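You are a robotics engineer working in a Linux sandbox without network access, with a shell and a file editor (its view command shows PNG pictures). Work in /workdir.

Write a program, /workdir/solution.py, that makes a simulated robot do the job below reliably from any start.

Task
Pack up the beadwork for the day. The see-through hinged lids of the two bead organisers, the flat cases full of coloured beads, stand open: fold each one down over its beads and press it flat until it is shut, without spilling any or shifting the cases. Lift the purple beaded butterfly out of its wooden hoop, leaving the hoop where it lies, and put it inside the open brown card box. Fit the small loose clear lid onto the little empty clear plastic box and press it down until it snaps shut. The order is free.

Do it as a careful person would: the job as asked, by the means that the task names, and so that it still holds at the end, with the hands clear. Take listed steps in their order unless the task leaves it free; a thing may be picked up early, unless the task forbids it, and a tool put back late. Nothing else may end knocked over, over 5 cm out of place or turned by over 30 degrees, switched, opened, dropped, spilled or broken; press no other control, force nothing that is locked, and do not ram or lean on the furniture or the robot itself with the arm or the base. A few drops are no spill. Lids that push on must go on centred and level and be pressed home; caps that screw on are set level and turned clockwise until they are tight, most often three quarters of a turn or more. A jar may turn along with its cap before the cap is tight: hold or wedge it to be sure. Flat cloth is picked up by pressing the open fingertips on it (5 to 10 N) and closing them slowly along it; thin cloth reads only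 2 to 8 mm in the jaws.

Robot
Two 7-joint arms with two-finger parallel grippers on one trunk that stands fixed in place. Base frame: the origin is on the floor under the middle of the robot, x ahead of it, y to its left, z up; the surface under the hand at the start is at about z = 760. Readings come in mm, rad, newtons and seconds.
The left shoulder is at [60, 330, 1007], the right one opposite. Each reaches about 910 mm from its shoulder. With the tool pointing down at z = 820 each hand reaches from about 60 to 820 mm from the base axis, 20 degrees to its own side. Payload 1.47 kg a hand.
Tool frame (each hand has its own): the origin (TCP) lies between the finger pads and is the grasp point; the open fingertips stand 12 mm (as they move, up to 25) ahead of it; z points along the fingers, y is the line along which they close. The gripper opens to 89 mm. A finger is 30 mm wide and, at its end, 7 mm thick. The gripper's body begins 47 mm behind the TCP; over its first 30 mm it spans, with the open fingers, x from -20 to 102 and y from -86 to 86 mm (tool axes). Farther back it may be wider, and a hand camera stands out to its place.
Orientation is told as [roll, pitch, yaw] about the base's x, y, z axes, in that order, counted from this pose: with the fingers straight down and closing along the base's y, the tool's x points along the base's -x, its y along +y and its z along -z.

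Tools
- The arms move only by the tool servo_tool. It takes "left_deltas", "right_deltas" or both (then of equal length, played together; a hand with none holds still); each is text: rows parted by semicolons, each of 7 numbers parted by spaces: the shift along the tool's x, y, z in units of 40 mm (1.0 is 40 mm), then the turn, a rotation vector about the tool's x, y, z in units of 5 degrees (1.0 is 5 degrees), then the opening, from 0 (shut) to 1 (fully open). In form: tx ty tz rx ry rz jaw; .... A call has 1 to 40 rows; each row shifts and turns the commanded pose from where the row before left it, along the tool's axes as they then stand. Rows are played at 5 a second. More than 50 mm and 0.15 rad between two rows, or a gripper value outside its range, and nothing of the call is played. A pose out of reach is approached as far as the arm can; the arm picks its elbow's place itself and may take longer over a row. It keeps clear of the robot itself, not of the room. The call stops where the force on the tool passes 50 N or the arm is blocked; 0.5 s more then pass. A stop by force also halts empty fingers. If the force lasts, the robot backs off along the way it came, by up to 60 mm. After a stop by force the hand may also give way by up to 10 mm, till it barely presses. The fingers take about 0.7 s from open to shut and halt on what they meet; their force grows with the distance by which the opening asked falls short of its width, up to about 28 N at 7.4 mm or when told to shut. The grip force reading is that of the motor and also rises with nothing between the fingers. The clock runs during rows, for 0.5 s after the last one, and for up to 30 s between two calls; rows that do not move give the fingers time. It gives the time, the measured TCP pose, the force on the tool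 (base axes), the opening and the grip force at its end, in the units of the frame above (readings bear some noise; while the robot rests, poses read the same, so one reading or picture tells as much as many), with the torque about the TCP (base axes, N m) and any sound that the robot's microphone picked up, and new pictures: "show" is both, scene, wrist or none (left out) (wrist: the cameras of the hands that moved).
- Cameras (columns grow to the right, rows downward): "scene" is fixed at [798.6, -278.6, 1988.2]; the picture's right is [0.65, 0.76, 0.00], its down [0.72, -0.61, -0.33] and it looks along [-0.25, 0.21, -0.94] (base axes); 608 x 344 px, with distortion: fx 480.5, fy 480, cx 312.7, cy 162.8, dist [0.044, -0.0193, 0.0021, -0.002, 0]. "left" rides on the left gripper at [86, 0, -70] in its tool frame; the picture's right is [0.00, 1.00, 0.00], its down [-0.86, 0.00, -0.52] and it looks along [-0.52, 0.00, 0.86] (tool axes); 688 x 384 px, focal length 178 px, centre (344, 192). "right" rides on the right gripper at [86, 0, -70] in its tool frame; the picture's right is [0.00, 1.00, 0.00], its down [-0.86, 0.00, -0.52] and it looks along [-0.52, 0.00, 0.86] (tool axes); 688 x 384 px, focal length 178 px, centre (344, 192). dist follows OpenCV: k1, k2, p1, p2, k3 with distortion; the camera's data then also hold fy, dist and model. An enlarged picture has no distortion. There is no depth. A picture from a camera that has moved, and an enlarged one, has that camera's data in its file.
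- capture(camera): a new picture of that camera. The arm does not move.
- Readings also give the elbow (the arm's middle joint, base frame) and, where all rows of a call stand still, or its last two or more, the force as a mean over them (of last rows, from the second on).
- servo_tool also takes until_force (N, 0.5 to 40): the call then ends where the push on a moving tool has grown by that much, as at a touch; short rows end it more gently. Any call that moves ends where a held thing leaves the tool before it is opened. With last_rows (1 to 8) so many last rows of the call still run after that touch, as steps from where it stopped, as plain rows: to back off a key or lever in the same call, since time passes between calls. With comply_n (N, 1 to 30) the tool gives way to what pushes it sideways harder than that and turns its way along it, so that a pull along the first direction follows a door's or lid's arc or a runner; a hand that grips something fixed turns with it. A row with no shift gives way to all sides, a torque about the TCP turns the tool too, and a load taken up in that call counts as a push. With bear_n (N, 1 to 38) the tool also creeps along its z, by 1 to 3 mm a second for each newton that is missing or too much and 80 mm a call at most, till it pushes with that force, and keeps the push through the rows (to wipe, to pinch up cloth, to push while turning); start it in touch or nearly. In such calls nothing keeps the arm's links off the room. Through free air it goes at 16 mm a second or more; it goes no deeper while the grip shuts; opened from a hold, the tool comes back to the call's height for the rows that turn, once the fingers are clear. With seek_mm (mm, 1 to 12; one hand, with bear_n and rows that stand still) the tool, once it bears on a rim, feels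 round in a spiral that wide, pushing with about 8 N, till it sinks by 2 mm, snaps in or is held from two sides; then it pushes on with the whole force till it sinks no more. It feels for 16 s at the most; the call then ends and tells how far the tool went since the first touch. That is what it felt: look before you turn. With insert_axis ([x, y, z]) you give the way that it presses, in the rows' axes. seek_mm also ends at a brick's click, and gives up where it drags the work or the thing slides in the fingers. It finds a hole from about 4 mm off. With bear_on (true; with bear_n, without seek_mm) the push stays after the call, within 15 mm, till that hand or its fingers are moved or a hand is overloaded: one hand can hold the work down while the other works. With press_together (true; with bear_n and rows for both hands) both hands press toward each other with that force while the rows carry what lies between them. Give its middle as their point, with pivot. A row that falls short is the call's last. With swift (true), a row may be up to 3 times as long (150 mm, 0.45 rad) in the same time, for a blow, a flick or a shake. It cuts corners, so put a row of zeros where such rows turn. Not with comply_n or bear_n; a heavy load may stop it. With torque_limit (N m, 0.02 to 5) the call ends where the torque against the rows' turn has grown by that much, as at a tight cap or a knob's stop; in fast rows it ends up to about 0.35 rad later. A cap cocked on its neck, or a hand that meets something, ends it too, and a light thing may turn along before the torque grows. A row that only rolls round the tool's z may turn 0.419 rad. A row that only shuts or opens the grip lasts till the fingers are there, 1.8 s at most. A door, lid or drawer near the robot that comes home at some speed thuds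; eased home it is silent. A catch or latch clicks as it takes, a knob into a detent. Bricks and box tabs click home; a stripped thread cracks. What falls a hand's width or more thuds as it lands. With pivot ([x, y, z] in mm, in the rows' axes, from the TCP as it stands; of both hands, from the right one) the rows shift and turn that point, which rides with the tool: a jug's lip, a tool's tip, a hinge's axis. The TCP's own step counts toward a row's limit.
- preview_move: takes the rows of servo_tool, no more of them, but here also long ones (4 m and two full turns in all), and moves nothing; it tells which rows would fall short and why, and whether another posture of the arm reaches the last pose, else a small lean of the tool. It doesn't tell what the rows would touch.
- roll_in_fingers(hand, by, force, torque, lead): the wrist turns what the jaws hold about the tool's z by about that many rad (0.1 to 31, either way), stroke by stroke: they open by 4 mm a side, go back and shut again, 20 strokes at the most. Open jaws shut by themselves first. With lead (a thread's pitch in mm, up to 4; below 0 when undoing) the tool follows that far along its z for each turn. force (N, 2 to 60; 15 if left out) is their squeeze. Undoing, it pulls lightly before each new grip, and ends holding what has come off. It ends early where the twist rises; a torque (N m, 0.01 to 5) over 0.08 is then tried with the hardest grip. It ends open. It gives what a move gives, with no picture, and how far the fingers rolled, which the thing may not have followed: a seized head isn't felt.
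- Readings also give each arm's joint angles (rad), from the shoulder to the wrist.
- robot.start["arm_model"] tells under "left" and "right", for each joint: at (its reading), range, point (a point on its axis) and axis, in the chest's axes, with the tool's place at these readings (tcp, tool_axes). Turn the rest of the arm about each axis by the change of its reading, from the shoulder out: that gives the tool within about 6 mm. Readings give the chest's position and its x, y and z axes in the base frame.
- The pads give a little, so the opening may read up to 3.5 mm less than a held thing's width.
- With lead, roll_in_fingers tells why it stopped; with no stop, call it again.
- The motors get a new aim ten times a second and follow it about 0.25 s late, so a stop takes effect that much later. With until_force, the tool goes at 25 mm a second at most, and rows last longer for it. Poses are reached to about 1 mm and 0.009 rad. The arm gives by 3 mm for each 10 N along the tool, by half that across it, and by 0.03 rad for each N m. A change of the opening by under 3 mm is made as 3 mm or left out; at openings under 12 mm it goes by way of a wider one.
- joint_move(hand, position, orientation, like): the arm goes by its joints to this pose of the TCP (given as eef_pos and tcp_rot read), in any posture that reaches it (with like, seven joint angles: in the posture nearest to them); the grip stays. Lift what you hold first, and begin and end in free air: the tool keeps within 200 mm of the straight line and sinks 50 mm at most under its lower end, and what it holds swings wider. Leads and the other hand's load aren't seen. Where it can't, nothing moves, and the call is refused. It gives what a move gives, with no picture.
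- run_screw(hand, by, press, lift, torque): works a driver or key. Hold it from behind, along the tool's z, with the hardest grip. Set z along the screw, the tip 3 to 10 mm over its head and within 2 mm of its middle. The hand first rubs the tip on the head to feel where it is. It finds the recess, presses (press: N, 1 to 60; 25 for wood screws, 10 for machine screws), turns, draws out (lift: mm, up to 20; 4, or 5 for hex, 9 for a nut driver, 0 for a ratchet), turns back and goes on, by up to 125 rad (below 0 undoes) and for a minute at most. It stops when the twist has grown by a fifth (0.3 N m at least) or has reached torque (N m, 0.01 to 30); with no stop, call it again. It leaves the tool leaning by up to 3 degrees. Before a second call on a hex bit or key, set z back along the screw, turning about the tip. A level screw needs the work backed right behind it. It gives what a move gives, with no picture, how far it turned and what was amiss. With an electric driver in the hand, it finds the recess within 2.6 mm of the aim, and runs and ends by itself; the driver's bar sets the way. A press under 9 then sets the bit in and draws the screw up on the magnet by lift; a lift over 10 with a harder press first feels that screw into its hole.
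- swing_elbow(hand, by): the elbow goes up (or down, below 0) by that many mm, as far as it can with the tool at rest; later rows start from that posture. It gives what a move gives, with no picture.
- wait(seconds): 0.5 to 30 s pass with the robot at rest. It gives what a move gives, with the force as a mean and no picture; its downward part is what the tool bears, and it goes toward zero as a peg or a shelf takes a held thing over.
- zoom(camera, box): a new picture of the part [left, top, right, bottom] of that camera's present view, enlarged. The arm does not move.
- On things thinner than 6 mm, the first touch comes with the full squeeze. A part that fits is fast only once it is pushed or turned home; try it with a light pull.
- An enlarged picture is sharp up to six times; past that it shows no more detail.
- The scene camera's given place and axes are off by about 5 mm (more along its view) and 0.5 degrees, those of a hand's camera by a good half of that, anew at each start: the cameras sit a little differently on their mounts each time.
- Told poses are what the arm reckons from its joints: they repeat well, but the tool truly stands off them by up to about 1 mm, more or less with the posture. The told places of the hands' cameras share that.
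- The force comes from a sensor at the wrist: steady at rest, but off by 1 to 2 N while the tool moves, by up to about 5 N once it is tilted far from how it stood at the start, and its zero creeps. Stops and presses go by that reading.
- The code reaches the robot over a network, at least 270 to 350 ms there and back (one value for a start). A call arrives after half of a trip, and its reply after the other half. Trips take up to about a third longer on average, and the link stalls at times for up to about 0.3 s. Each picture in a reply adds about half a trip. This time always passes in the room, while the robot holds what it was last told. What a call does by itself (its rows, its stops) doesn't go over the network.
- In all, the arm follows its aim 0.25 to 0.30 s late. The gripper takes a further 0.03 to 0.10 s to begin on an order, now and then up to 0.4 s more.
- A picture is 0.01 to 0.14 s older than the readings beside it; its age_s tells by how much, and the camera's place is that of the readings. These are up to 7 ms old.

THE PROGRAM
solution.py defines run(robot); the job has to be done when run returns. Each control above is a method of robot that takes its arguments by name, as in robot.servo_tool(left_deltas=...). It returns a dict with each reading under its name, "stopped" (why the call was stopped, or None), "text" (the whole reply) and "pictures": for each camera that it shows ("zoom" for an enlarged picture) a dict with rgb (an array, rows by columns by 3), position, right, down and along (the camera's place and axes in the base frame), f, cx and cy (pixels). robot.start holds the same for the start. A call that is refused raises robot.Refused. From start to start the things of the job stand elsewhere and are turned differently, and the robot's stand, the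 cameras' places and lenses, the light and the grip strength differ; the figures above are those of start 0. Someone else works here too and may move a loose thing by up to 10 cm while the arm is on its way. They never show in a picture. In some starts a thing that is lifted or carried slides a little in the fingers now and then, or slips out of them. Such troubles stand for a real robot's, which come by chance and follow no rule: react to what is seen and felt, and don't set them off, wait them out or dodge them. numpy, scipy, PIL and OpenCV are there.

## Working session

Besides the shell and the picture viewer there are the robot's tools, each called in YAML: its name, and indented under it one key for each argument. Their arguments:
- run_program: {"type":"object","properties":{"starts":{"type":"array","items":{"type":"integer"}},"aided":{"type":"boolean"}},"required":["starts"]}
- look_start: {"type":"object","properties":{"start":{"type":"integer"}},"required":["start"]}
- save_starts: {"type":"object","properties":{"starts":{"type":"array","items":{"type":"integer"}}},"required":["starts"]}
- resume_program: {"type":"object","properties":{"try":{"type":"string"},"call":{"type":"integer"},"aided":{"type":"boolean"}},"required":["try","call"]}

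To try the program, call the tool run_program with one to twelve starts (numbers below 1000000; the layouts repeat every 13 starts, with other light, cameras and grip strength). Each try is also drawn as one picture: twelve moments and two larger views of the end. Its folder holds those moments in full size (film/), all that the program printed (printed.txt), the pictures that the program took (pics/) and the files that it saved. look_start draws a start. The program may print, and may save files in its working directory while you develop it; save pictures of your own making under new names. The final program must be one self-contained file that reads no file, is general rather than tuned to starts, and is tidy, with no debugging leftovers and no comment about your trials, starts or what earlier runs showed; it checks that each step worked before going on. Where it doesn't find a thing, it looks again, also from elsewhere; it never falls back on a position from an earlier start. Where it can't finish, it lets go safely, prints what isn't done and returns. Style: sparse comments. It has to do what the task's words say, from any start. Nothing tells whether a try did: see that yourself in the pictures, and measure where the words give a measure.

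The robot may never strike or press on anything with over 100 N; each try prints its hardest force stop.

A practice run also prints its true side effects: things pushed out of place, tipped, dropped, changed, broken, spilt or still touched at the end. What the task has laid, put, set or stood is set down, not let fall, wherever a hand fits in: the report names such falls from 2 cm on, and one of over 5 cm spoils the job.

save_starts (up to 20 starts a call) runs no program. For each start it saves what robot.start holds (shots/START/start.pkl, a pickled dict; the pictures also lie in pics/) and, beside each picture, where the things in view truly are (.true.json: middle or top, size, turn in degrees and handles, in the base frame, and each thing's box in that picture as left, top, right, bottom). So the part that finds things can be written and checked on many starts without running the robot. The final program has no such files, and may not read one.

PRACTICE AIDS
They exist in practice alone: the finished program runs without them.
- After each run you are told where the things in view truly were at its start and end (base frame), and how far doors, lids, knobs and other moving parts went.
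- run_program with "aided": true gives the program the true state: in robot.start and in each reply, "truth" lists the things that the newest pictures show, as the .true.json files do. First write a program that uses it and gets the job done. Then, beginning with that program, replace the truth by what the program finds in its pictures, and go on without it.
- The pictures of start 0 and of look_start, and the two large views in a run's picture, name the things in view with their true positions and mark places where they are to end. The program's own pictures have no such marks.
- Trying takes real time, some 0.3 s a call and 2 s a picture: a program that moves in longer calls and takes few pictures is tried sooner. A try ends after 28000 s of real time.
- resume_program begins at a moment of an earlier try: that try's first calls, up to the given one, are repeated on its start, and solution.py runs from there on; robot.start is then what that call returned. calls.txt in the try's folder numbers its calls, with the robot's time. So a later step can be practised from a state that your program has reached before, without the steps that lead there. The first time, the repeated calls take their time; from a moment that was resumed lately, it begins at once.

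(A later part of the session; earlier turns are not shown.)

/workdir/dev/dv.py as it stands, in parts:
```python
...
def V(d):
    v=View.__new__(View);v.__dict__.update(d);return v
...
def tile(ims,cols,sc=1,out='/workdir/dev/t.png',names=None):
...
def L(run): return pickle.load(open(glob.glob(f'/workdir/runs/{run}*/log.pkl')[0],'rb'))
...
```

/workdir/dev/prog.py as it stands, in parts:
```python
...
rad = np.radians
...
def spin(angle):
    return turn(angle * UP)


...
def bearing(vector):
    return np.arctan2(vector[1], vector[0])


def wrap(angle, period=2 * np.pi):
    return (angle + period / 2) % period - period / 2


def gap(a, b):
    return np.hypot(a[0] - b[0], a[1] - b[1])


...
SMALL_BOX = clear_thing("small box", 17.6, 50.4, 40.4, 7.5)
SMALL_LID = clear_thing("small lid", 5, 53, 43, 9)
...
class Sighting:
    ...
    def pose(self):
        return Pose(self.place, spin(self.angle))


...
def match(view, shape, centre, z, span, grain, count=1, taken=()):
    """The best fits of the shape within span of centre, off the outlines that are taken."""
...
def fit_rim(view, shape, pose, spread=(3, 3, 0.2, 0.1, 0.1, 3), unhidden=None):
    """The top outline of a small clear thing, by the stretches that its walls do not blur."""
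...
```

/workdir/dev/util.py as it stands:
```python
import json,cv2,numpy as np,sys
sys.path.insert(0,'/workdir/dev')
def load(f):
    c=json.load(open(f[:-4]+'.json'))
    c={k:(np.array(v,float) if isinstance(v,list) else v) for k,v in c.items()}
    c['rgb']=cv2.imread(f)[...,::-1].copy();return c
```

run_program:
  starts: [110,111]

```text
start 110: the program ran to its end; ended at 2990 s after 1486 calls; force stops 0; side effects: none; picture: runs/033_start110/film.png
truly, at the start (base frame, mm): cut bead organiser lid middle [659.0, -113.0, 831.0], turned to 91.0 degrees (shut 0.0, open 180.0); seed bead organiser lid middle [626.0, 189.0, 846.0], turned to 91.0 degrees (shut 0.0, open 180.0); beaded felt butterfly middle [778.0, 15.0, 777.0], turned -90.0 degrees; brown gift box top [344.0, 301.0, 761.0], turned 30.0 degrees; small findings box middle [343.0, 26.0, 769.0], turned 66.0 degrees; small findings box lid middle [430.0, -160.0, 763.0], turned -90.0 degrees; tailor's chalk middle [562.0, -294.0, 763.0], turned -55.0 degrees; brown gift box middle [344.0, 301.0, 777.0], turned 30.0 degrees; cut bead organiser middle [698.0, -72.0, 775.0], turned 137.0 degrees
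truly, at the end (base frame, mm): cut bead organiser lid middle [659.0, -113.0, 831.0], turned to 91.0 degrees (shut 0.0, open 180.0); seed bead organiser lid middle [626.0, 189.0, 846.0], turned to 91.0 degrees (shut 0.0, open 180.0); beaded felt butterfly middle [778.0, 15.0, 777.0], turned -90.0 degrees; brown gift box top [344.0, 301.0, 761.0], turned 30.0 degrees; small findings box middle [342.0, 30.0, 769.0], turned 70.0 degrees; spray bottle middle [385.0, -747.0, 870.0], turned 0.0 degrees; order card middle [245.0, -625.0, 760.0], turned -93.0 degrees; brown gift box lid middle [370.0, -630.0, 767.0], turned -90.0 degrees; rubber stamp middle [255.0, -740.0, 799.0], turned -10.0 degrees; lilac floss skein middle [306.0, 774.0, 768.0], turned -101.0 degrees; ink pad middle [249.0, -832.0, 766.0], turned -90.0 degrees; coral floss skein middle [495.0, 512.0, 767.0], turned -92.0 degrees; ink pad lid middle [323.0, -832.0, 762.0], turned to 180.0 degrees (shut 0.0, open 180.0); teal floss skein middle [519.0, 510.0, 767.0], turned -89.0 degrees
truly, parts that move: cut bead organiser lid turns from 0 (shut) to 180 (open) degrees: 91 at the start, 91 to 91 on the way, 91 at the end; seed bead organiser lid turns from 0 (shut) to 180 (open) degrees: 91 at the start, 91 to 91 on the way, 91 at the end; ink pad lid turns from 0 (shut) to 180 (open) degrees: 180 at the start, 180 to 180 on the way, 180 at the end; light box power button slides from 0 (shut) to 2 (open) mm: -0 at the start, -0 to -0 on the way, -0 at the end; iron heat dial turns from 0 (shut) to 270 (open) degrees: 0 at the start, 0 to 0 on the way, 0 at the end; bead spinner power button slides from 0 (shut) to 2 (open) mm: -0 at the start, -0 to -0 on the way, -0 at the end; embroidery hoop thumbscrew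 turns from 0 (shut) to 1440 (open) degrees: -0 at the start, -0 to -0 on the way, -0 at the end; spinner turntable turns from 0 (shut) to 360 (open) degrees: 0 at the start, 0 to 0 on the way, 0 at the end
Trying to snap the small lid on: the small lid slipped out.
Trying to snap the small lid on: the small lid slipped out.
Trying to snap the small lid on: the small lid slipped out.
Trying to snap the small lid on: the small lid slipped out.
Trying to snap the small lid on: the small lid slipped out.
Trying to snap the small lid on: the small lid slipped out.
Trying to snap the small lid on: the small lid slipped out.
Trying to snap the small lid on: the small lid slipped out.
Trying to snap the small lid on: the small lid is not to be seen.
Trying to snap the small lid on: the small lid is not to be seen.
Trying to snap the small lid on: the small lid is not to be seen.
Trying to snap the small lid on: the small lid is not to be seen.
Trying to snap the small lid on: the small lid is not to be seen.
Trying to snap the small lid on: the small lid is not to be seen.
Trying to snap the small lid on: the small lid is not to be seen.
Trying to snap the small lid on: the small lid is not to be seen.
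Trying to snap the small lid on: the small lid is not to be seen.
Trying to snap the small lid on: the small lid is not to be seen.
Trying to snap the small lid on: the small lid is not to be seen.
Trying to snap the small lid on: the small lid is not to be seen.
Not done: snap the small lid on

start 111: the program ran to its end; ended at 1840 s after 960 calls; force stops 0; side effects: none; picture: runs/033_start111/film.png
truly, at the start (base frame, mm): cut bead organiser lid middle [659.0, -63.0, 831.0], turned to 91.0 degrees (shut 0.0, open 180.0); seed bead organiser lid middle [626.0, 239.0, 846.0], turned to 91.0 degrees (shut 0.0, open 180.0); beaded felt butterfly middle [778.0, 65.0, 777.0], turned -90.0 degrees; brown gift box top [315.0, 328.0, 761.0], turned -166.0 degrees; small findings box middle [345.0, -226.0, 769.0], turned -172.0 degrees; spray bottle trigger middle [348.0, -697.0, 935.0], turned to -0.0 degrees (shut 0.0, open 20.0); spray bottle middle [385.0, -697.0, 870.0], turned 0.0 degrees; iron heat dial middle [665.0, -620.0, 844.0], turned to 0.0 degrees (shut 0.0, open 270.0); hand vacuum power button middle [694.0, -782.0, 912.0], slid to -0.0 (shut 0.0, open 2.0); brown gift box middle [315.0, 328.0, 777.0], turned -166.0 degrees; brown gift box lid middle [370.0, -580.0, 767.0], turned -90.0 degrees; iron middle [650.0, -620.0, 841.0], turned 0.0 degrees; hand vacuum middle [614.0, -782.0, 836.0], turned 0.0 degrees; rubber stamp middle [255.0, -690.0, 799.0], turned -10.0 degrees; silicone iron rest middle [650.0, -620.0, 762.0], turned -90.0 degrees; ink pad lid middle [323.0, -782.0, 762.0], turned to 180.0 degrees (shut 0.0, open 180.0)
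truly, at the end (base frame, mm): cut bead organiser lid middle [659.0, -63.0, 831.0], turned to 91.0 degrees (shut 0.0, open 180.0); seed bead organiser lid middle [626.0, 239.0, 846.0], turned to 91.0 degrees (shut 0.0, open 180.0); beaded felt butterfly middle [778.0, 65.0, 777.0], turned -90.0 degrees; brown gift box top [315.0, 328.0, 761.0], turned -166.0 degrees; small findings box middle [457.0, -88.0, 771.0], turned -125.0 degrees; spray bottle trigger middle [348.0, -697.0, 935.0], turned to -0.0 degrees (shut 0.0, open 20.0); spray bottle middle [385.0, -697.0, 870.0], turned 0.0 degrees; rubber stamp middle [255.0, -690.0, 799.0], turned -10.0 degrees; order card middle [245.0, -575.0, 760.0], turned -93.0 degrees; brown gift box lid middle [370.0, -580.0, 767.0], turned -90.0 degrees; ink pad middle [249.0, -782.0, 766.0], turned -90.0 degrees; ink pad lid middle [323.0, -782.0, 762.0], turned to 180.0 degrees (shut 0.0, open 180.0); coral floss skein middle [495.0, 562.0, 767.0], turned -92.0 degrees; lilac floss skein middle [306.0, 824.0, 768.0], turned -101.0 degrees; brown gift box middle [315.0, 328.0, 777.0], turned -166.0 degrees; teal floss skein middle [519.0, 560.0, 767.0], turned -89.0 degrees
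truly, parts that move: cut bead organiser lid turns from 0 (shut) to 180 (open) degrees: 91 at the start, 91 to 91 on the way, 91 at the end; seed bead organiser lid turns from 0 (shut) to 180 (open) degrees: 91 at the start, 91 to 91 on the way, 91 at the end; spray bottle trigger turns from 0 (shut) to 20 (open) degrees: -0 at the start, -0 to -0 on the way, -0 at the end; iron heat dial turns from 0 (shut) to 270 (open) degrees: 0 at the start, 0 to 0 on the way, 0 at the end; hand vacuum power button slides from 0 (shut) to 2 (open) mm: -0 at the start, -0 to -0 on the way, -0 at the end; ink pad lid turns from 0 (shut) to 180 (open) degrees: 180 at the start, 180 to 180 on the way, 180 at the end; bead spinner power button slides from 0 (shut) to 2 (open) mm: -0 at the start, -0 to -0 on the way, -0 at the end; spinner turntable turns from 0 (shut) to 360 (open) degrees: 0 at the start, 0 to 0 on the way, 0 at the end
Trying to snap the small lid on: the small lid slipped out.
Trying to snap the small lid on: the small lid slipped out.
Trying to snap the small lid on: the small lid slipped out.
Trying to snap the small lid on: the small lid slipped out.
Trying to snap the small lid on: the small lid slipped out.
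Trying to snap the small lid on: the small lid slipped out.
Trying to snap the small lid on: the small lid slipped out.
Trying to snap the small lid on: the small lid slipped out.
Trying to snap the small lid on: the small lid slipped out.
Trying to snap the small lid on: the small lid is not to be seen.
Trying to snap the small lid on: the small lid is not to be seen.
Trying to snap the small lid on: the small lid is not to be seen.
Trying to snap the small lid on: the small lid is not to be seen.
Trying to snap the small lid on: the small lid is no longer where it was.
Trying to snap the small lid on: the small lid is no longer where it was.
Trying to snap the small lid on: the fingers came down on something.
Trying to snap the small lid on: the fingers came down on something.
Trying to snap the small lid on: the fingers came down on something.
All done.
```

```bash
cd /workdir && for r in 110 111; do echo == $r; grep -E "DROP |clear|gripped|hook|snap|FAILED the (f|small lid is)" runs/033_start$r/dbg.txt | cut -c1-70 | awk '{k=$2 $3 $4 $5; if(k!=p)printf "%s; ",$0; p=k}' | cut -c1-2300; echo; done; cd dev; python3 -c "
from dv import *
ims=[];names=[]
for r in (110,111):
    g=L('033_start%d'%r)
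    for l in open('/workdir/runs/033_start%d/dbg.txt'%r):
        if 'DROPVIEW' in l: i=int(l.split()[0]);ims.append(g[i]['rgb'][:,100:588]);names.append('%d:%d'%(r,i))
tile(ims,4,0.68,names=names)"
```

```text
== 110
4 gripped 43.30 21.20 [ 430.4 -159.9  784.3]; 6 DROP 2 0.30 [330.8   2.5 822.6] 33.50; 7 gripped 43.30 19.40 [334.7   7.7 790.9]; 7 clear [334.7   7.7 790.9] 43.30; 10 gripped 43.30 21.30 [ 419.5 -164.2  784.3]; 12 DROP 2 0.45 [333.1  10.3 820.6] 33.50; 13 gripped 43.30 18.50 [335.3   9.3 790.9]; 13 clear [335.3   9.3 790.9] 43.30; 16 gripped 43.30 19.10 [ 418.  -165.5  784.3]; 18 DROP 2 0.60 [335.9  17.7 817.7] 33.50; 19 gripped 43.30 18.00 [339.   16.8 790.6]; 19 clear [339.   16.8 790.6] 43.30; 24 gripped 43.30 20.80 [398.5 -93.4 784.3]; 26 DROP 2 0.80 [338.5  24.2 816.2] 33.50; 27 gripped 43.70 18.70 [340.8  23.7 791.3]; 27 clear [340.8  23.7 791.3] 43.70; 30 gripped 43.30 21.70 [ 425.5 -160.4  784.2]; 32 DROP 2 1.00 [340.7  31.9 814.4] 33.50; 33 gripped 42.90 18.20 [344.2  30.3 790.6]; 33 clear [344.2  30.3 790.6] 42.90; 36 gripped 43.30 21.40 [ 428.4 -160.   784.3]; 36 DROP 1 1.00 [323.6 -12.4 827.9] 33.50; 37 gripped 43.30 18.60 [334.3   9.  790.7]; 37 clear [334.3   9.  790.7] 43.30; 40 gripped 43.30 20.60 [ 412.7 -168.7  784.6]; 40 DROP 1 0.85 [335.2 -26.8 827.5] 33.50; 41 gripped 40.60 21.00 [334.1   9.  791.5]; 41 clear [334.1   9.  791.5] 40.60; 46 gripped 43.30 21.10 [342.8 -39.5 784.3]; 48 DROP 2 0.15 [328.1  -1.3 824.6] 33.50; 49 gripped 44.50 19.90 [336.3  11.1 797.6]; 49 clear [336.3  11.1 797.6] 44.50; 77 FAILED the small lid is not to be seen; 

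== 111
3 gripped 43.10 27.10 [ 429.7 -109.3  783.9]; 5 DROP 2 0.30 [ 318.8 -228.6  822.4] 34.40; 6 gripped 43.70 22.80 [ 325.  -228.5  790.7]; 6 clear [ 325.  -228.5  790.7] 43.70; 9 gripped 43.10 27.00 [ 419.2 -116.3  783.9]; 11 DROP 2 0.45 [ 326.3 -226.5  820.6] 34.40; 12 gripped 43.70 21.90 [ 326.1 -228.6  790.6]; 12 clear [ 326.1 -228.6  790.6] 43.70; 15 gripped 43.10 27.40 [ 423.2 -119.7  784.1]; 17 DROP 2 0.60 [ 333.4 -224.9  818.1] 34.40; 18 gripped 43.10 27.80 [ 333.6 -227.   790.9]; 18 clear [ 333.6 -227.   790.9] 43.10; 21 gripped 43.10 27.20 [ 426.5 -110.8  784.2]; 23 DROP 2 0.80 [ 340.5 -223.3  815.9] 34.40; 24 gripped 43.10 27.60 [ 341.  -226.6  791.5]; 24 clear [ 341.  -226.6  791.5] 43.10; 27 gripped 43.10 27.60 [ 425.4 -112.2  783.8]; 29 DROP 2 1.00 [ 348.  -221.7  813.4] 34.40; 30 gripped 43.10 27.70 [ 348.7 -225.1  791.2]; 30 clear [ 348.7 -225.1  791.2] 43.10; 33 gripped 43.10 27.30 [ 428.3 -109.6  783.8]; 33 DROP 1 1.00 [ 299.7 -232.8  827.5] 34.40; 34 gripped 43.10 27.40 [ 323.3 -230.   791. ]; 34 clear [ 323.3 -230.   791. ] 43.10; 37 gripped 43.10 27.10 [ 409.1 -120.9  783.9]; 37 DROP 1 0.85 [ 299.9 -234.3  827.3] 33.50; 38 gripped 43.70 23.60 [ 323.6 -230.3  791.3]; 38 clear [ 323.6 -230.3  791.3] 43.70; 41 gripped 43.10 26.60 [ 417.5 -118.1  783.8]; 44 gripped 43.10 27.20 [ 416.1 -117.4  784.1]; 46 DROP 2 0.15 [ 309.8 -232.7  824.3] 34.40; 47 gripped 36.30 15.40 [ 328.9 -229.3  801.4]; 47 clear [ 328.9 -229.3  801.4] 36.30; 80 FAILED the small lid is not to be seen; 80 gripped 44.30 26.30 [ 330.5 -228.5  790.7]; 80 clear [ 330.5 -228.5  790.7] 44.30; 114 FAILED the small lid is not to be seen; 114 gripped 54.90 27.50 [ 434.3 -112.6  790.9]; 114 clear [ 434.3 -112.6  790.9] 54.90; 144 FAILED the small lid is not to be seen; 144 gripped 54.20 27.60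 [ 433.  -110.9  791.4]; 144 clear [ 433.  -110.9  791.4] 54.20; 174 FAILED the small lid is not to be seen; 174 gripped 54.20 28.20 [ 432.6 -109.3  790. ]; 174 clear [ 432.6 -109.3  790. ] 54.20; 180 FAILED the small lid is no longer where it was; 180 gripped 40.30 15.90 [ 433.5 -111.   790.9]; 180 clear [ 433.5 -111.   790.9] 40.30; 186 FAILED the small lid is no longer where it was; 186 gripped 40.30 16.90 [ 433.8 -109.9  789.5]; 186 clear [ 433.8 -109.9  789.5] 40.30; 189 FAILED the fingers came d
```

View /workdir/dev/t.png

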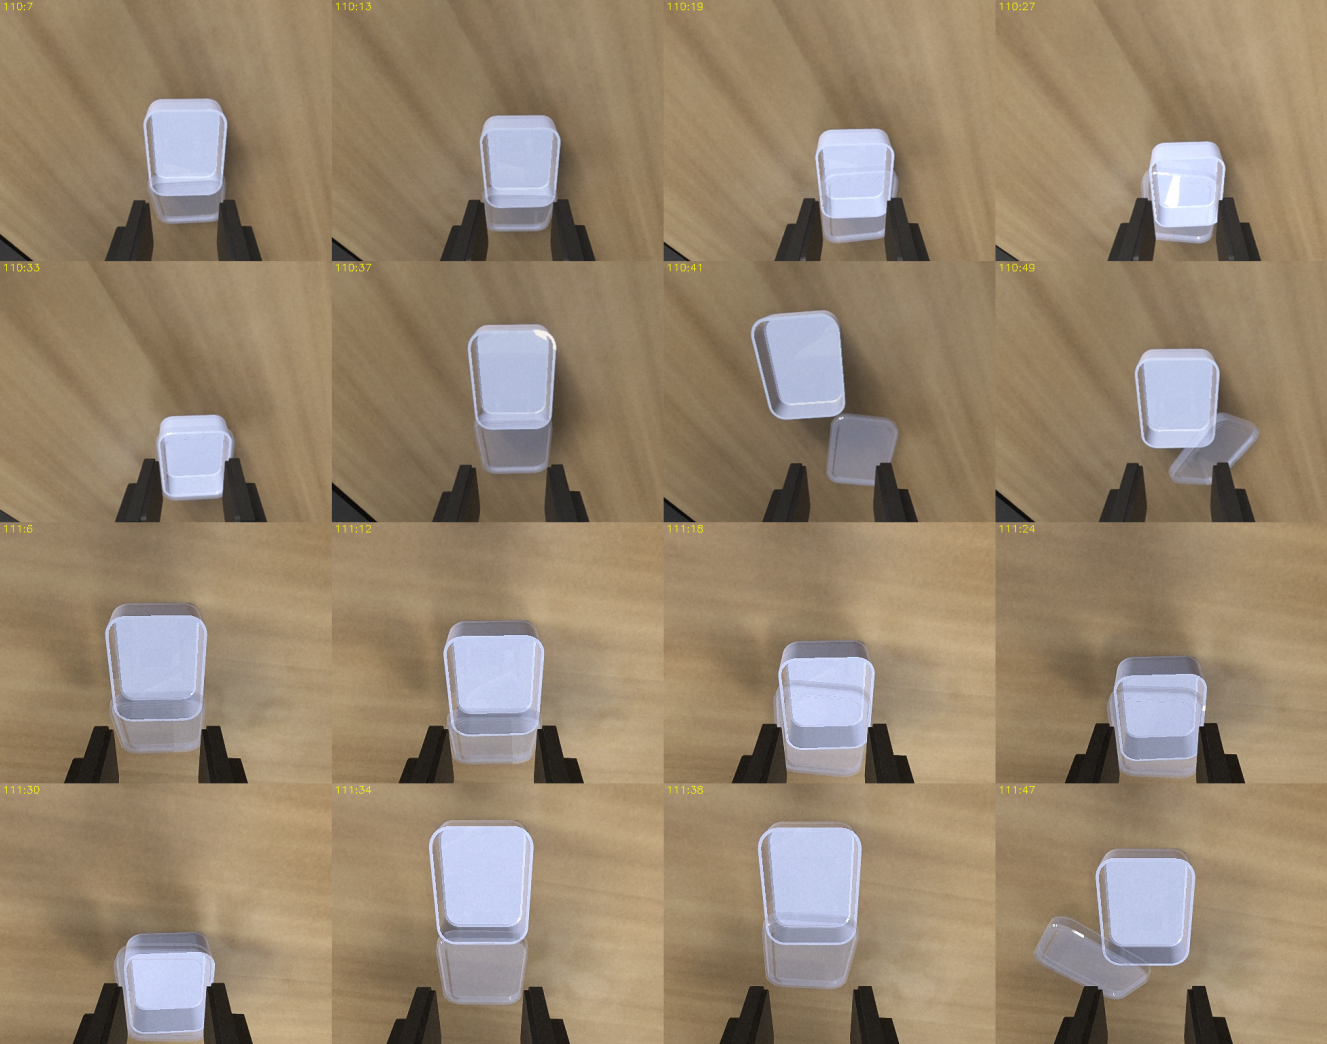

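```bash
cd /workdir/dev && cat > t16.py <<'E'
from dv import *
for r in (110,111):
    g=L('033_start%d'%r);box=None
    for l in open('/workdir/runs/033_start%d/dbg.txt'%r):
        if 'genuine small box' in l:
            a=[float(x) for x in l[l.index('[')+1:l.index(']')].split()];box=Sighting(np.array(a[:3]),rad(a[5]),1)
        if 'DROPVIEW' in l:
            i=int(l.split()[0]);v=V(g[i])
            b=match(v,SMALL_BOX,box.place,777.6,20,1.0)[0]
            p,sh=fit_rim(v,SMALL_BOX,b.pose())
            out='%d:%d box d%.1f s%.2f r%.2f'%(r,i,gap(b.place,box.place),b.score,sh)
            tk=[box.place[:2]+1.1*SMALL_BOX.outline[0]@spin(box.angle)[:2,:2].T]
            for z in (765,772):
              for f in match(v,SMALL_LID,box.place,z,70,1.0,3,tk)[:1]:
                h=bearing(g[i]['R'][:,0]);ang=h+wrap(box.angle-h,np.pi)
                d=(f.place-box.place)@spin(ang)
                out+=' | z%d u%.0f v%.0f a%.0f s%.2f r%.2f'%(z,d[0],d[1],np.degrees(wrap(f.angle-ang,np.pi)),f.score,fit_rim(v,SMALL_LID,f.pose())[1])
            print(out)
E
python3 t16.py
```

```text
110:7 box d0.2 s1.27 r0.98 | z765 u-32 v-1 a2 s0.89 r0.47 | z772 u-61 v44 a1 s0.32 r0.03
110:13 box d0.3 s1.21 r0.97 | z765 u-32 v1 a-3 s0.94 r0.44 | z772 u-70 v1 a-2 s0.31 r0.00
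110:19 box d0.4 s1.11 r0.92 | z765 u-35 v-0 a0 s0.92 r0.74 | z772 u-64 v-24 a-71 s0.33 r0.24
110:27 box d1.0 s1.02 r0.68 | z765 u-29 v-0 a-6 s0.87 r0.35 | z772 u-58 v-24 a-71 s0.30 r0.25
110:33 box d1.1 s1.16 r0.67 | z765 u-61 v-33 a24 s0.34 r0.04 | z772 u-50 v-23 a-68 s0.35 r0.24
110:37 box d1.0 s1.37 r0.98 | z765 u-40 v-1 a2 s0.93 r0.52 | z772 u-34 v-1 a1 s0.97 r0.58
110:41 box d0.3 s1.46 r1.00 | z765 u-60 v-28 a-9 s1.11 r0.78 | z772 u-56 v-28 a-8 s1.06 r0.71
110:49 box d1.6 s1.31 r0.96 | z765 u-37 v-21 a-19 s0.53 r0.15 | z772 u-33 v-20 a-17 s0.60 r0.13
111:6 box d0.6 s1.37 r0.99 | z765 u-30 v-1 a-0 s0.91 r0.61 | z772 u-56 v43 a-2 s0.27 r0.00
111:12 box d0.7 s1.34 r0.99 | z765 u-30 v0 a-3 s0.94 r0.47 | z772 u-41 v1 a-2 s0.67 r0.09
111:18 box d0.2 s1.28 r0.93 | z765 u-31 v1 a-5 s0.92 r0.42 | z772 u32 v-4 a-11 s0.28 r0.09
111:24 box d0.3 s1.24 r0.84 | z765 u-35 v45 a-1 s0.26 r0.04 | z772 u-31 v-41 a3 s0.23 r0.03
111:30 box d0.8 s1.23 r0.75 | z765 u-25 v45 a-1 s0.23 r0.05 | z772 u-22 v-40 a2 s0.22 r0.01
111:34 box d1.1 s1.39 r1.00 | z765 u-46 v1 a-1 s0.94 r0.58 | z772 u-38 v1 a-3 s0.90 r0.59
111:38 box d0.4 s1.39 r1.00 | z765 u-33 v2 a-5 s0.94 r0.59 | z772 u-62 v2 a3 s0.37 r0.06
111:47 box d2.1 s1.37 r1.00 | z765 u-25 v26 a57 s0.58 r0.47 | z772 u-20 v23 a55 s0.61 r0.51
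```

```bash
cd /workdir && cat dev/mk.sh && wc -l dev/*.py && cat dev/job.py
```

```text
cd /workdir; cat dev/core.py dev/see.py dev/fine.py dev/job.py > dev/prog.py; cp dev/prog.py solution.py; python3 -m pyflakes solution.py 2>/dev/null; python3 -c "import solution"
   314 dev/core.py
    66 dev/dv.py
    19 dev/e1.py
    25 dev/e10.py
    12 dev/e11.py
    32 dev/e2.py
    32 dev/e3.py
    28 dev/e4.py
    23 dev/e5.py
    27 dev/e6.py
    22 dev/e7.py
    26 dev/e8.py
    18 dev/e9.py
   140 dev/fine.py
    20 dev/inj.py
   479 dev/job.py
    10 dev/jt.py
    72 dev/lib0.py
    10 dev/mont.py
    16 dev/outl.py
  1104 dev/prog.py
    10 dev/q1.py
    24 dev/q2.py
    33 dev/s1.py
    20 dev/s2.py
   171 dev/see.py
    24 dev/st.py
    12 dev/summ.py
     5 dev/summ2.py
     6 dev/t1.py
     8 dev/t10.py
    14 dev/t11.py
    15 dev/t12.py
    30 dev/t13.py
    20 dev/t14.py
    18 dev/t15.py
    18 dev/t16.py
    10 dev/t2.py
    32 dev/t3.py
    28 dev/t4.py
    17 dev/t5.py
    14 dev/t6.py
    20 dev/t7.py
    16 dev/t8.py
    16 dev/t9.py
    10 dev/tile.py
     6 dev/util.py
    10 dev/x1.py
    43 dev/x2.py
    11 dev/x3.py
  3156 total


# ---------------------------------------------------------------- the job

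class Job:
    def __init__(self, robot):
        self.robot = robot
        self.arms = [Arm(robot, "left"), Arm(robot, "right")]
        self.known = {}
        self.lid_home, self.told_apart = None, False

    def use(self, arm):
        for other in self.arms:
            if other is not arm:
                other.park()
        if not arm.calibrated:
            arm.calibrate()
        return arm

    def handiest(self, *places):
        def cost(arm):
            distances = [arm.away(place) for place in places]
            return max(distances) + 12 * max(0, 280 - min(distances)) + 150 * arm.balks

        return min(self.arms, key=cost)

    def taken(self, shape):
        """Outlines of the known things that could be mistaken for this one."""
        others = {BUTTERFLY: [], SMALL_LID: ORGANISERS + [SMALL_BOX], ORGANISERS[0]: [], ORGANISERS[1]: ORGANISERS[:1]}
        return [s.place[:2] + 1.1 * o.outline[0] @ spin(s.angle)[:2, :2].T
                for o, s in self.known.items() if o in others.get(shape, ORGANISERS)]

    def spot(self, view, shape, centre, span, coarse=1.0, count=1):
        grain = coarse * (1.0 if shape.radius < 60 else 1.5)
        return match(view, shape, centre, TABLE + shape.height, span, grain, count, self.taken(shape))

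    def scene(self):
        for arm in self.arms:
            arm.park()
        return View(self.robot.capture(camera="scene")["pictures"]["scene"])

    def candidates(self, view, shape, centre, span):
        found = [s for s in self.spot(view, shape, centre, span, 2.0, 4) if s.score > 0.75 * shape.least]
        say("candidates", shape.name, *["%s %.2f" % (s.place[:2], s.score) for s in found])  #D
        return found

    def survey(self):
        view = self.scene()
        for shape in ORGANISERS + [BUTTERFLY, CARD_BOX, SMALL_BOX, SMALL_LID]:
            for found in self.candidates(view, shape, np.array([580.0, 30.0]), 460)[:1]:
                self.known[shape] = found

    def guesses(self, shape):
        """Where it was, then what the scene camera suggests, then what the hands see across the table."""
        if shape in self.known:
            yield self.known[shape].place
        for found in self.candidates(self.scene(), shape, np.array([580.0, 30.0]), 460)[:3]:
            yield found.place
        for xy in ((380, 0), (380, 300), (380, -300), (680, -200), (680, 200)):
            place = point(xy, TABLE)
            arm = self.use(self.handiest(place))
            arm.opening = 89
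            arm.travel(*arm.over(place, 380))
            for found in self.candidates(arm.look(square(place, 260)), shape, place, 220)[:2]:
                yield found.place

    def find(self, shape, arm=None):
        """Brings a hand's camera over the thing; gives the arm, the view and the sighting."""
        for place in self.guesses(shape):
            looker = self.use(arm or self.handiest(place))
            looker.opening = 89
            for _ in range(4):
                if shape in (SMALL_BOX, SMALL_LID):
                    pose = looker.beside(place, 150)
                else:
                    pose = looker.over(place - 45 * toward(looker.outward(place)) * (shape in ORGANISERS), 330)
                looker.travel(*pose)
                view, found = self.sight(looker, shape, place)
                if found is None:
                    break
                if gap(found.place, place) < 30:
                    self.known[shape] = found
                    return looker, view, found
                place = found.place
        raise Failed("the %s is not to be seen" % shape.name)

    def sight(self, arm, shape, place, leniency=1.0):
        """Looks for the thing at the place, then round about it."""
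        for span in (25, 125):
            view = arm.look(square(place, span + 0.85 * shape.radius))
            for found in self.spot(view, shape, place, span, count=1 if span < 50 else 3):
                say("sight", shape.name, found.place, np.degrees(found.angle), found.score)  #D
                if found.score > leniency * shape.least and self.genuine(view, shape, found):
                    return view, found
        return view, None

    def genuine(self, view, shape, found):
        """Checks a small clear thing by its rim, and sharpens its place."""
        if shape not in (SMALL_BOX, SMALL_LID):
            return True
        pose, share = max((fit_rim(view, shape, Pose(found.place, spin(found.angle + quarter)))
                           for quarter in (0, np.pi / 2)), key=lambda fit: fit[1])
        found.place, found.angle, found.opacity = pose.p, bearing(pose.R[:, 0]), opacity(view, pose)
        say("genuine", shape.name, show(pose), share, "opacity", found.opacity)  #D
        return share > 0.6

    def still_there(self, arm, shape, found, slack):
        """A fresh sighting; fails if the thing has gone further than slack."""
        fresh = self.sight(arm, shape, found.place)[1]
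        if fresh:
            self.known[shape] = fresh
        if not fresh or gap(fresh.place, found.place) > slack:
            raise Failed("the %s is no longer where it was" % shape.name)
        return fresh

    def carry(self, arm, shape, way, step=20.0):
        arm.follow(way, step=step, angle=0.09)
        say("carry", arm.p, arm.width, arm.reply[arm.side + "_gripper_force"])  #D
        if not arm.holding:
            self.known[shape].place = point(arm.p, TABLE + shape.height)
            raise Failed("the %s slipped out" % shape.name)
        if np.linalg.norm(arm.p - way[-1][0]) > 7:
            arm.balks += 1
            raise Failed("the %s hand did not get there" % arm.side)

    def let_go(self):
        """Puts what a hand holds back where it came from, and draws the hands up."""
        for arm in self.arms:
            if arm.holding and arm.source:
                p, R, lift = arm.source
                above = arm.within_reach(p + lift * UP, R, 3)
                rise = point(arm.aim_p, max(arm.aim_p[2], above[0][2])), arm.aim_R
                arm.follow([rise] + arm.arc(rise, above), step=20, angle=0.09)
                if arm.holding:
                    arm.follow([(p, R), (p - 40 * UP, R)], step=2, until_force=1.5)
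            if arm.holding:
                arm.grip(arm.width + 14, 3)
            arm.source = None
            if arm.p[2] < TABLE + 90:
                arm.move(point(arm.p, TABLE + 95), step=15)

    # ------------------------------------------------------------ organisers

    def shut_organiser(self, shape):
        arm, view, found = self.find(shape)
        d = closing_direction(view, shape, found)
        R, span = tool(bearing(d), rad(25)), shape.width + 6

        def on_lid(degrees, r, clear):
            """The shut fingers this far off the lid's outer face, r from the hinge."""
            a = rad(degrees)
            up, out = np.cos(a) * d + np.sin(a) * UP, np.cos(a) * UP - np.sin(a) * d
            hinge = point(found.place - (shape.width / 2 + 3) * d, TABLE + 21)
            return hinge + r * up + (clear + 15 * abs(out @ R[:, 0])) * out - 25 * R[:, 2], R

        def height(r, force=0):
            """Feels how high the lid lies there, then presses on it."""
            arm.move(*on_lid(0, r, 18), step=25)
            if not arm.touch(20, 1.5, 1.0):
                raise Failed("no lid on the %s" % shape.name)
            start = arm.p.copy()
            level = (start + R @ [-15, 0, 25])[2] - TABLE
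            say("lid height", r, level)  #D
            if force and level < 36:
                # The arm gives outward under load; aiming inward keeps the case from sliding.
                arm.touch(45, force, 1.2, -0.22 * toward(arm.outward(start)) - UP)
                say("pressed", arm.reply["stopped"] is not None, arm.p - start)  #D
            arm.move(start + 12 * UP, step=10)
            return level

        arm.opening = 0
        behind = on_lid(112, span - 30, 10)[0]
        arm.travel(point(behind, CRUISE), R)
        found = self.still_there(arm, shape, found, 12)
        if arm.move(behind, step=5, until_force=5):
            raise Failed("something is behind the lid of the %s" % shape.name)
        if arm.follow([on_lid(a, span - 30, 8) for a in (105, 92, 80, 70, 60, 50)], step=5, until_force=8):
            raise Failed("the lid of the %s does not fold" % shape.name)
        arm.move(*on_lid(0, span - 30, 110))
        found = self.still_there(arm, shape, found, 12)
        arm.move(on_lid(0, span - 2, 60)[0])
        for force in (28, 36):
            height(span - 2, force)
            front, back = height(span - 2), height(35)
            if 23 < front < back + 0.9:
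                return
        raise Failed("the lid of the %s does not catch" % shape.name)

    # ------------------------------------------------------------ butterfly

    def measure_butterfly(self, arm, found):
        p, R = arm.over(found.place, 195)
        views = []
        for side in (1, -1):
            arm.move(*arm.within_reach(p + side * 60 * R[:, 1], R))
            views.append(arm.look(square(found.place, 85)))
        fits = (fit_butterfly(views, Pose(point(found.place, TABLE + z), spin(found.angle)), [5, 5, 10, 10, 15, 5])
                for z in (14, 32))
        pose, share = max(fits, key=lambda fit: fit[1])
        say("butterfly", show(pose), share)  #D
        if share < 0.3:
            raise Failed("the butterfly is no longer where it was")
        return pose

    @staticmethod
    def pinch(pose, heading, lean):
        """The hand's pose that has the fingers' lowest corners beside the butterfly's body."""
        R = pose.R @ tool(heading, lean)
        return pose.at([5, 0, 0]) - R @ [-15, 0, 25], R

    def pinches(self, arm, pose):
        """The headings and leans at which this arm reaches the butterfly, the most upright first."""
        for lean, heading in product(rad(range(15, 60, 5)), (0, np.pi)):
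            p, R = self.pinch(pose, heading, lean)
            if arm.reaches(p, R, 5) and abs(wrap(bearing(R[:, 0]) - arm.outward(p))) < rad(150):
                yield heading, lean

    def lift_butterfly(self):
        """Pinches its body; gives the arm, and the butterfly's pose in the hand."""
        def ease(arm):
            leans = [lean for _, lean in self.pinches(arm, found.pose())]
            return min(leans + [9]) + 0.3 * arm.balks, arm.away(found.place)

        looker, _, found = self.find(BUTTERFLY)
        arm = min(self.arms, key=ease)
        if arm is not looker:
            found = self.find(BUTTERFLY, arm)[2]
        pose = self.measure_butterfly(arm, found)
        for heading, lean in self.pinches(arm, pose):
            p, R = self.pinch(pose, heading, lean)
            way = arm.arc((arm.aim_p, arm.aim_R), (p + 45 * UP, R))
            if arm.can(way + [(p - 4 * UP, R)]):
                break
        else:
            arm.balks += 1
            raise Failed("the butterfly is out of reach")
        arm.opening = 24
        arm.follow(way)
        arm.move(p + 16 * UP, R, step=15)
        view = arm.look(pose.at([[35, 70, 0], [35, -70, 0], [-45, 0, 0]]))
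        fresh, share = fit_butterfly([view], pose, [3, 3, 0.5, 0.5, 1, 3])
        say("relook", arm.side, np.degrees(lean), heading, show(fresh), share)  #D
        if share < 0.25 or gap(fresh.p, pose.p) > 5:
            raise Failed("the butterfly is no longer where it was")
        p, R = self.pinch(fresh, heading, lean)
        arm.settle(p + 5 * UP, R, step=8)
        arm.touch(13, 1.5, 0.8)
        say("corner", fresh.R.T @ (arm.p + arm.R @ [-15, 0, 25] - fresh.p), arm.reply[arm.side + "_ft_force"])  #D
        arm.grip(7, 5)
        arm.source = arm.p, arm.R, 75
        say("gripped", arm.width, arm.reply[arm.side + "_gripper_force"])  #D
        held = Pose(arm.p, arm.R).local(fresh)
        # Drawn forward as it rises, in case a tail is tucked under the hoop.
        arm.follow([(arm.aim_p + 7 * toward(bearing(fresh.R[:, 0])) + z * UP, R) for z in (3.5, 15)], step=2.5)
        say("lifted", arm.width, arm.reply[arm.side + "_gripper_force"])  #D
        if not arm.holding:
            raise Failed("the fingers missed the butterfly")
        return arm, held

    def box_butterfly(self):
        box = self.find(CARD_BOX)[2]
        arm, held = self.lift_butterfly()
        height = TABLE + 90  # its wings hang down

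        def in_box(angle, z):
            """The hand's pose that has the butterfly level in the middle of the box."""
            hull = np.vstack(WINGS + [FEELER]) @ spin(angle)[:2, :2].T
            middle = spin(box.angle) @ point((hull.max(0) + hull.min(0)) / 2, 0)
            return Pose(point(box.place - middle, z), spin(box.angle + angle)).hand(held)

        def awkward(angle):
            p, R = in_box(angle, height)
            twist = abs(wrap(bearing(R[:, 0]) - arm.outward(p)))
            return twist + 2 * (abs(np.sin(angle)) > 0.6) + max(0, 300 - arm.away(p - 247 * R[:, 2])) / 25

        rise = height - (arm.p + arm.R @ held.p)[2]
        self.carry(arm, BUTTERFLY, [arm.within_reach(arm.aim_p + rise * UP, arm.aim_R, 3)], 10)
        for angle in sorted(rad([24, -24, 156, -156, 57, -57, 123, -123]), key=awkward):
            way = arm.arc((arm.aim_p, arm.aim_R), in_box(angle, height))
            if arm.can(way + [in_box(angle, TABLE)]):
                break
        else:
            arm.balks += 1
            raise Failed("the card box is out of reach")
        say("angle", np.degrees(angle), "rel", np.degrees(wrap(bearing(way[-1][1][:, 0]) - arm.outward(way[-1][0]))))  #D
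        self.carry(arm, BUTTERFLY, way)
        for _ in range(4):
            fresh = self.sight(arm, CARD_BOX, box.place, 0.6)[1]
            if not fresh:
                raise Failed("the card box is no longer where it was")
            moved = gap(fresh.place, box.place) > 8
            fresh.angle = box.angle + wrap(fresh.angle - box.angle, np.pi)
            box = self.known[CARD_BOX] = fresh
            self.carry(arm, BUTTERFLY, [in_box(angle, height)])
            if not moved:
                break
        arm.settle(*in_box(angle, height - 10), step=8)
        arm.touch(80, 1.5, 2.0)
        say("set down", arm.p + arm.R @ held.p, arm.holding)  #D
        arm.move(arm.aim_p + 1.2 * UP)
        arm.grip(22, 4)
        arm.source = None
        arm.move(point(arm.aim_p, TABLE + 90), step=10)
        self.known[BUTTERFLY].place = point(box.place, TABLE + BUTTERFLY.height)
        pose = self.measure_butterfly(arm, self.find(BUTTERFLY, arm)[2])
        if gap(pose.p, box.place) > 35 or pose.p[2] > TABLE + 22:
            raise Failed("the butterfly does not lie in the box")

    # ------------------------------------------------------------ small lid

    @staticmethod
    def astride(arm, found, z):
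        """The hand's pose that has the fingers on the long sides of the small box or lid."""
        out = arm.outward(found.place)
        return point(found.place, z), tool(out + wrap(found.angle - out, np.pi))

    def grip_lid(self, arm):
        """Shuts the fingers; the lid is known by its width."""
        arm.grip(34, 3)
        say("gripped", arm.width, arm.reply[arm.side + "_gripper_force"], arm.p)  #D
        if not arm.holding or arm.width < 42:
            return False
        if self.lid_home is None:
            self.lid_home = point(arm.p, TABLE + 25)
        arm.source = self.lid_home, tool(arm.outward(self.lid_home)), 55
        return True

    def lift_lid(self, arm, found):
        """Takes the lid by its long sides; gives its pose in the hand."""
        arm.opening = 55
        arm.follow(arm.arc((arm.aim_p, arm.aim_R), self.astride(arm, found, TABLE + 95)))
        arm.move(point(found.place, TABLE + 62))
        heading = found.angle
        found = self.still_there(arm, SMALL_LID, found, 12)
        R = spin(wrap(found.angle - heading, np.pi)) @ arm.aim_R
        arm.settle(point(found.place, TABLE + 34), R, step=15)
        arm.touch(16)
        say("table", arm.p)  #D
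        if arm.p[2] > TABLE + 28:
            raise Failed("the fingers came down on something")
        arm.move(arm.aim_p + 2.2 * UP)
        if not self.grip_lid(arm):
            if arm.holding and arm.width > 39:
                self.swap()
                self.told_apart = True
            raise Failed("the fingers missed the small lid")
        self.told_apart = True
        return Pose(np.array([0, 0, 24.4 - LID_DEPTH]), np.diag([1.0, -1.0, -1.0]))

    def clear_box(self):
        """Takes off a lid that may have fallen on the box or against it."""
        box, lid = self.known[SMALL_BOX], self.known[SMALL_LID]
        arm = self.use(self.handiest(box.place, self.lid_home))
        p, R = self.astride(arm, box, TABLE + 70)
        p += np.clip((lid.place - box.place) @ R[:, 0], -20, 20) * R[:, 0]
        arm.opening = 75
        arm.travel(p, R)
        if not arm.touch(38, 1.5, 1.5) and self.grip_lid(arm):
            lid.place = point(self.lid_home, TABLE + SMALL_LID.height)
        say("clear", arm.p, arm.width)  #D
        self.let_go()

    def swap(self):
        self.known[SMALL_BOX], self.known[SMALL_LID] = self.known[SMALL_LID], self.known[SMALL_BOX]

    def find_box_and_lid(self):
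        """They look alike, but less of the table shows through the box."""
        for _ in range(3):
            box = self.find(SMALL_BOX)[2]
            arm = self.handiest(box.place, self.known.get(SMALL_LID, box).place)
            lid = self.find(SMALL_LID, arm)[2]
            if lid.opacity > box.opacity and not self.told_apart:
                self.swap()
            elif arm is self.handiest(box.place, lid.place):
                break
        return arm, box, lid

    def cap_box(self):
        if self.lid_home is not None and gap(self.known[SMALL_LID].place, self.known[SMALL_BOX].place) < 70:
            self.clear_box()
        arm, box, lid = self.find_box_and_lid()
        held = self.lift_lid(arm, lid)
        arm.snapped = False
        carry = partial(self.carry, arm, SMALL_LID)

        def on_box(offset, tilt=0.0):
            """The hand's pose that has the lid's lower rim this far off the box's rim, one corner down."""
            out = arm.outward(box.place)
            frame = spin(out + wrap(box.angle - out, np.pi))
            R = frame @ turn(tilt * np.array([-0.066, 0.052, 0]))
            rim = point(box.place, TABLE + SMALL_BOX.height)
            return Pose(rim + frame @ offset + LID_DEPTH * R[:, 2], R).hand(held)

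        def lid_height():
            return (arm.p + arm.R @ held.p)[2] - LID_DEPTH - TABLE - SMALL_BOX.height

        carry([(point(arm.aim_p, TABLE + 68), arm.aim_R)], 8)
        for corner in (1, -1, 1, -1):
            for _ in range(4):
                carry(arm.arc((arm.aim_p, arm.aim_R), on_box([-44, 0, 26])))
                view, fresh = self.sight(arm, SMALL_BOX, box.place)
                if not fresh:
                    raise Failed("the small box is no longer where it was")
                near = gap(fresh.place, box.place) < 8 and abs(wrap(fresh.angle - box.angle, np.pi)) < 0.15
                box = self.known[SMALL_BOX] = fresh
                if near:
                    break
            hand = Pose(arm.p, arm.R)
            view = arm.look(square(hand.at(held.p), 38))
            pose, share = fit_rim(view, SMALL_LID, Pose(hand.at(held.p), hand.R @ held.R), [3, 0.3, 0.1, 0.1, 0.1, 0.3],
                                  lambda points: np.abs(points[:, 1]) < 20)
            say("lid in hand", show(hand.local(pose)), share)  #D
            held = hand.local(pose)

            # Hook one corner of the lid over the box's, draw it home and lay the lid level.
            over, home = corner * np.array([2.3, 2.3, 0]), corner * np.array([-1.8, -1.8, 0])
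            carry([on_box(over + 12 * UP, corner)], 10)
            arm.settle(*on_box(over + 5 * UP, corner), step=5)
            arm.touch(8, 1.5, 0.6)
            z = lid_height()
            arm.move(*on_box(over + (z + 1.1) * UP, corner))
            arm.move(*on_box(home + (z + 1.1) * UP, corner), step=1.2)
            arm.follow([on_box(home + z * UP, corner / 2), on_box(home + (z - 1.3) * UP)], step=0.4, angle=0.02)
            arm.touch(5, 2.5, 0.6)
            say("hook", z, "seated", lid_height(), arm.p, arm.reply[arm.side + "_ft_force"])  #D
            if lid_height() < z - 1.0:
                for force in (12, 12):
                    if not arm.snapped:
                        arm.touch(8, force, 0.6)
                        say("pressed", lid_height(), arm.reply[arm.side + "_ft_force"])  #D
            if arm.snapped:
                break
            carry([(arm.aim_p + 14 * UP, arm.aim_R)], 3)
        else:
            raise Failed("the small lid does not snap on")
        arm.move(arm.aim_p + 2 * UP)
        arm.grip(56, 3)
        arm.source = None
        arm.move(point(arm.aim_p, TABLE + 95), step=10)
        arm.look(square(box.place, 50))  #D

    # ------------------------------------------------------------ all of it

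    def do(self):
        for arm in self.arms:
            arm.park(unwind=True)
        self.survey()
        steps = [("shut the " + shape.name, partial(self.shut_organiser, shape)) for shape in ORGANISERS]
        steps += [("snap the small lid on", self.cap_box), ("put the butterfly in the card box", self.box_butterfly)]
        steps = [s for s in steps if not ONLY or any(w in s[0] for w in ONLY)]  #D
        undone = [name for name, step in steps if not self.attempt(name, step)]
        for arm in self.arms:
            arm.park()
        print("Not done: " + "; ".join(undone) if undone else "All done.")

    def attempt(self, name, step):
        for arm in self.arms:
            arm.balks = 0
        for _ in range(TRIES):
            try:
                step()
                return True
            except (Failed, self.robot.Refused) as trouble:
                print("Trying to %s: %s." % (name, trouble))
                say("FAILED", trouble)  #D
                self.let_go()
        return False


ONLY = []  #D


def run(robot):
    try:  #D
        Job(robot).do()
    finally:  #D
        pickle.dump(LOG, open("log.pkl", "wb"))  #D
        pickle.dump(JOINTS, open("joints.pkl", "wb"))  #D
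        open("dbg.txt", "w").write("\n".join(DBG) + "\n")  #D
```

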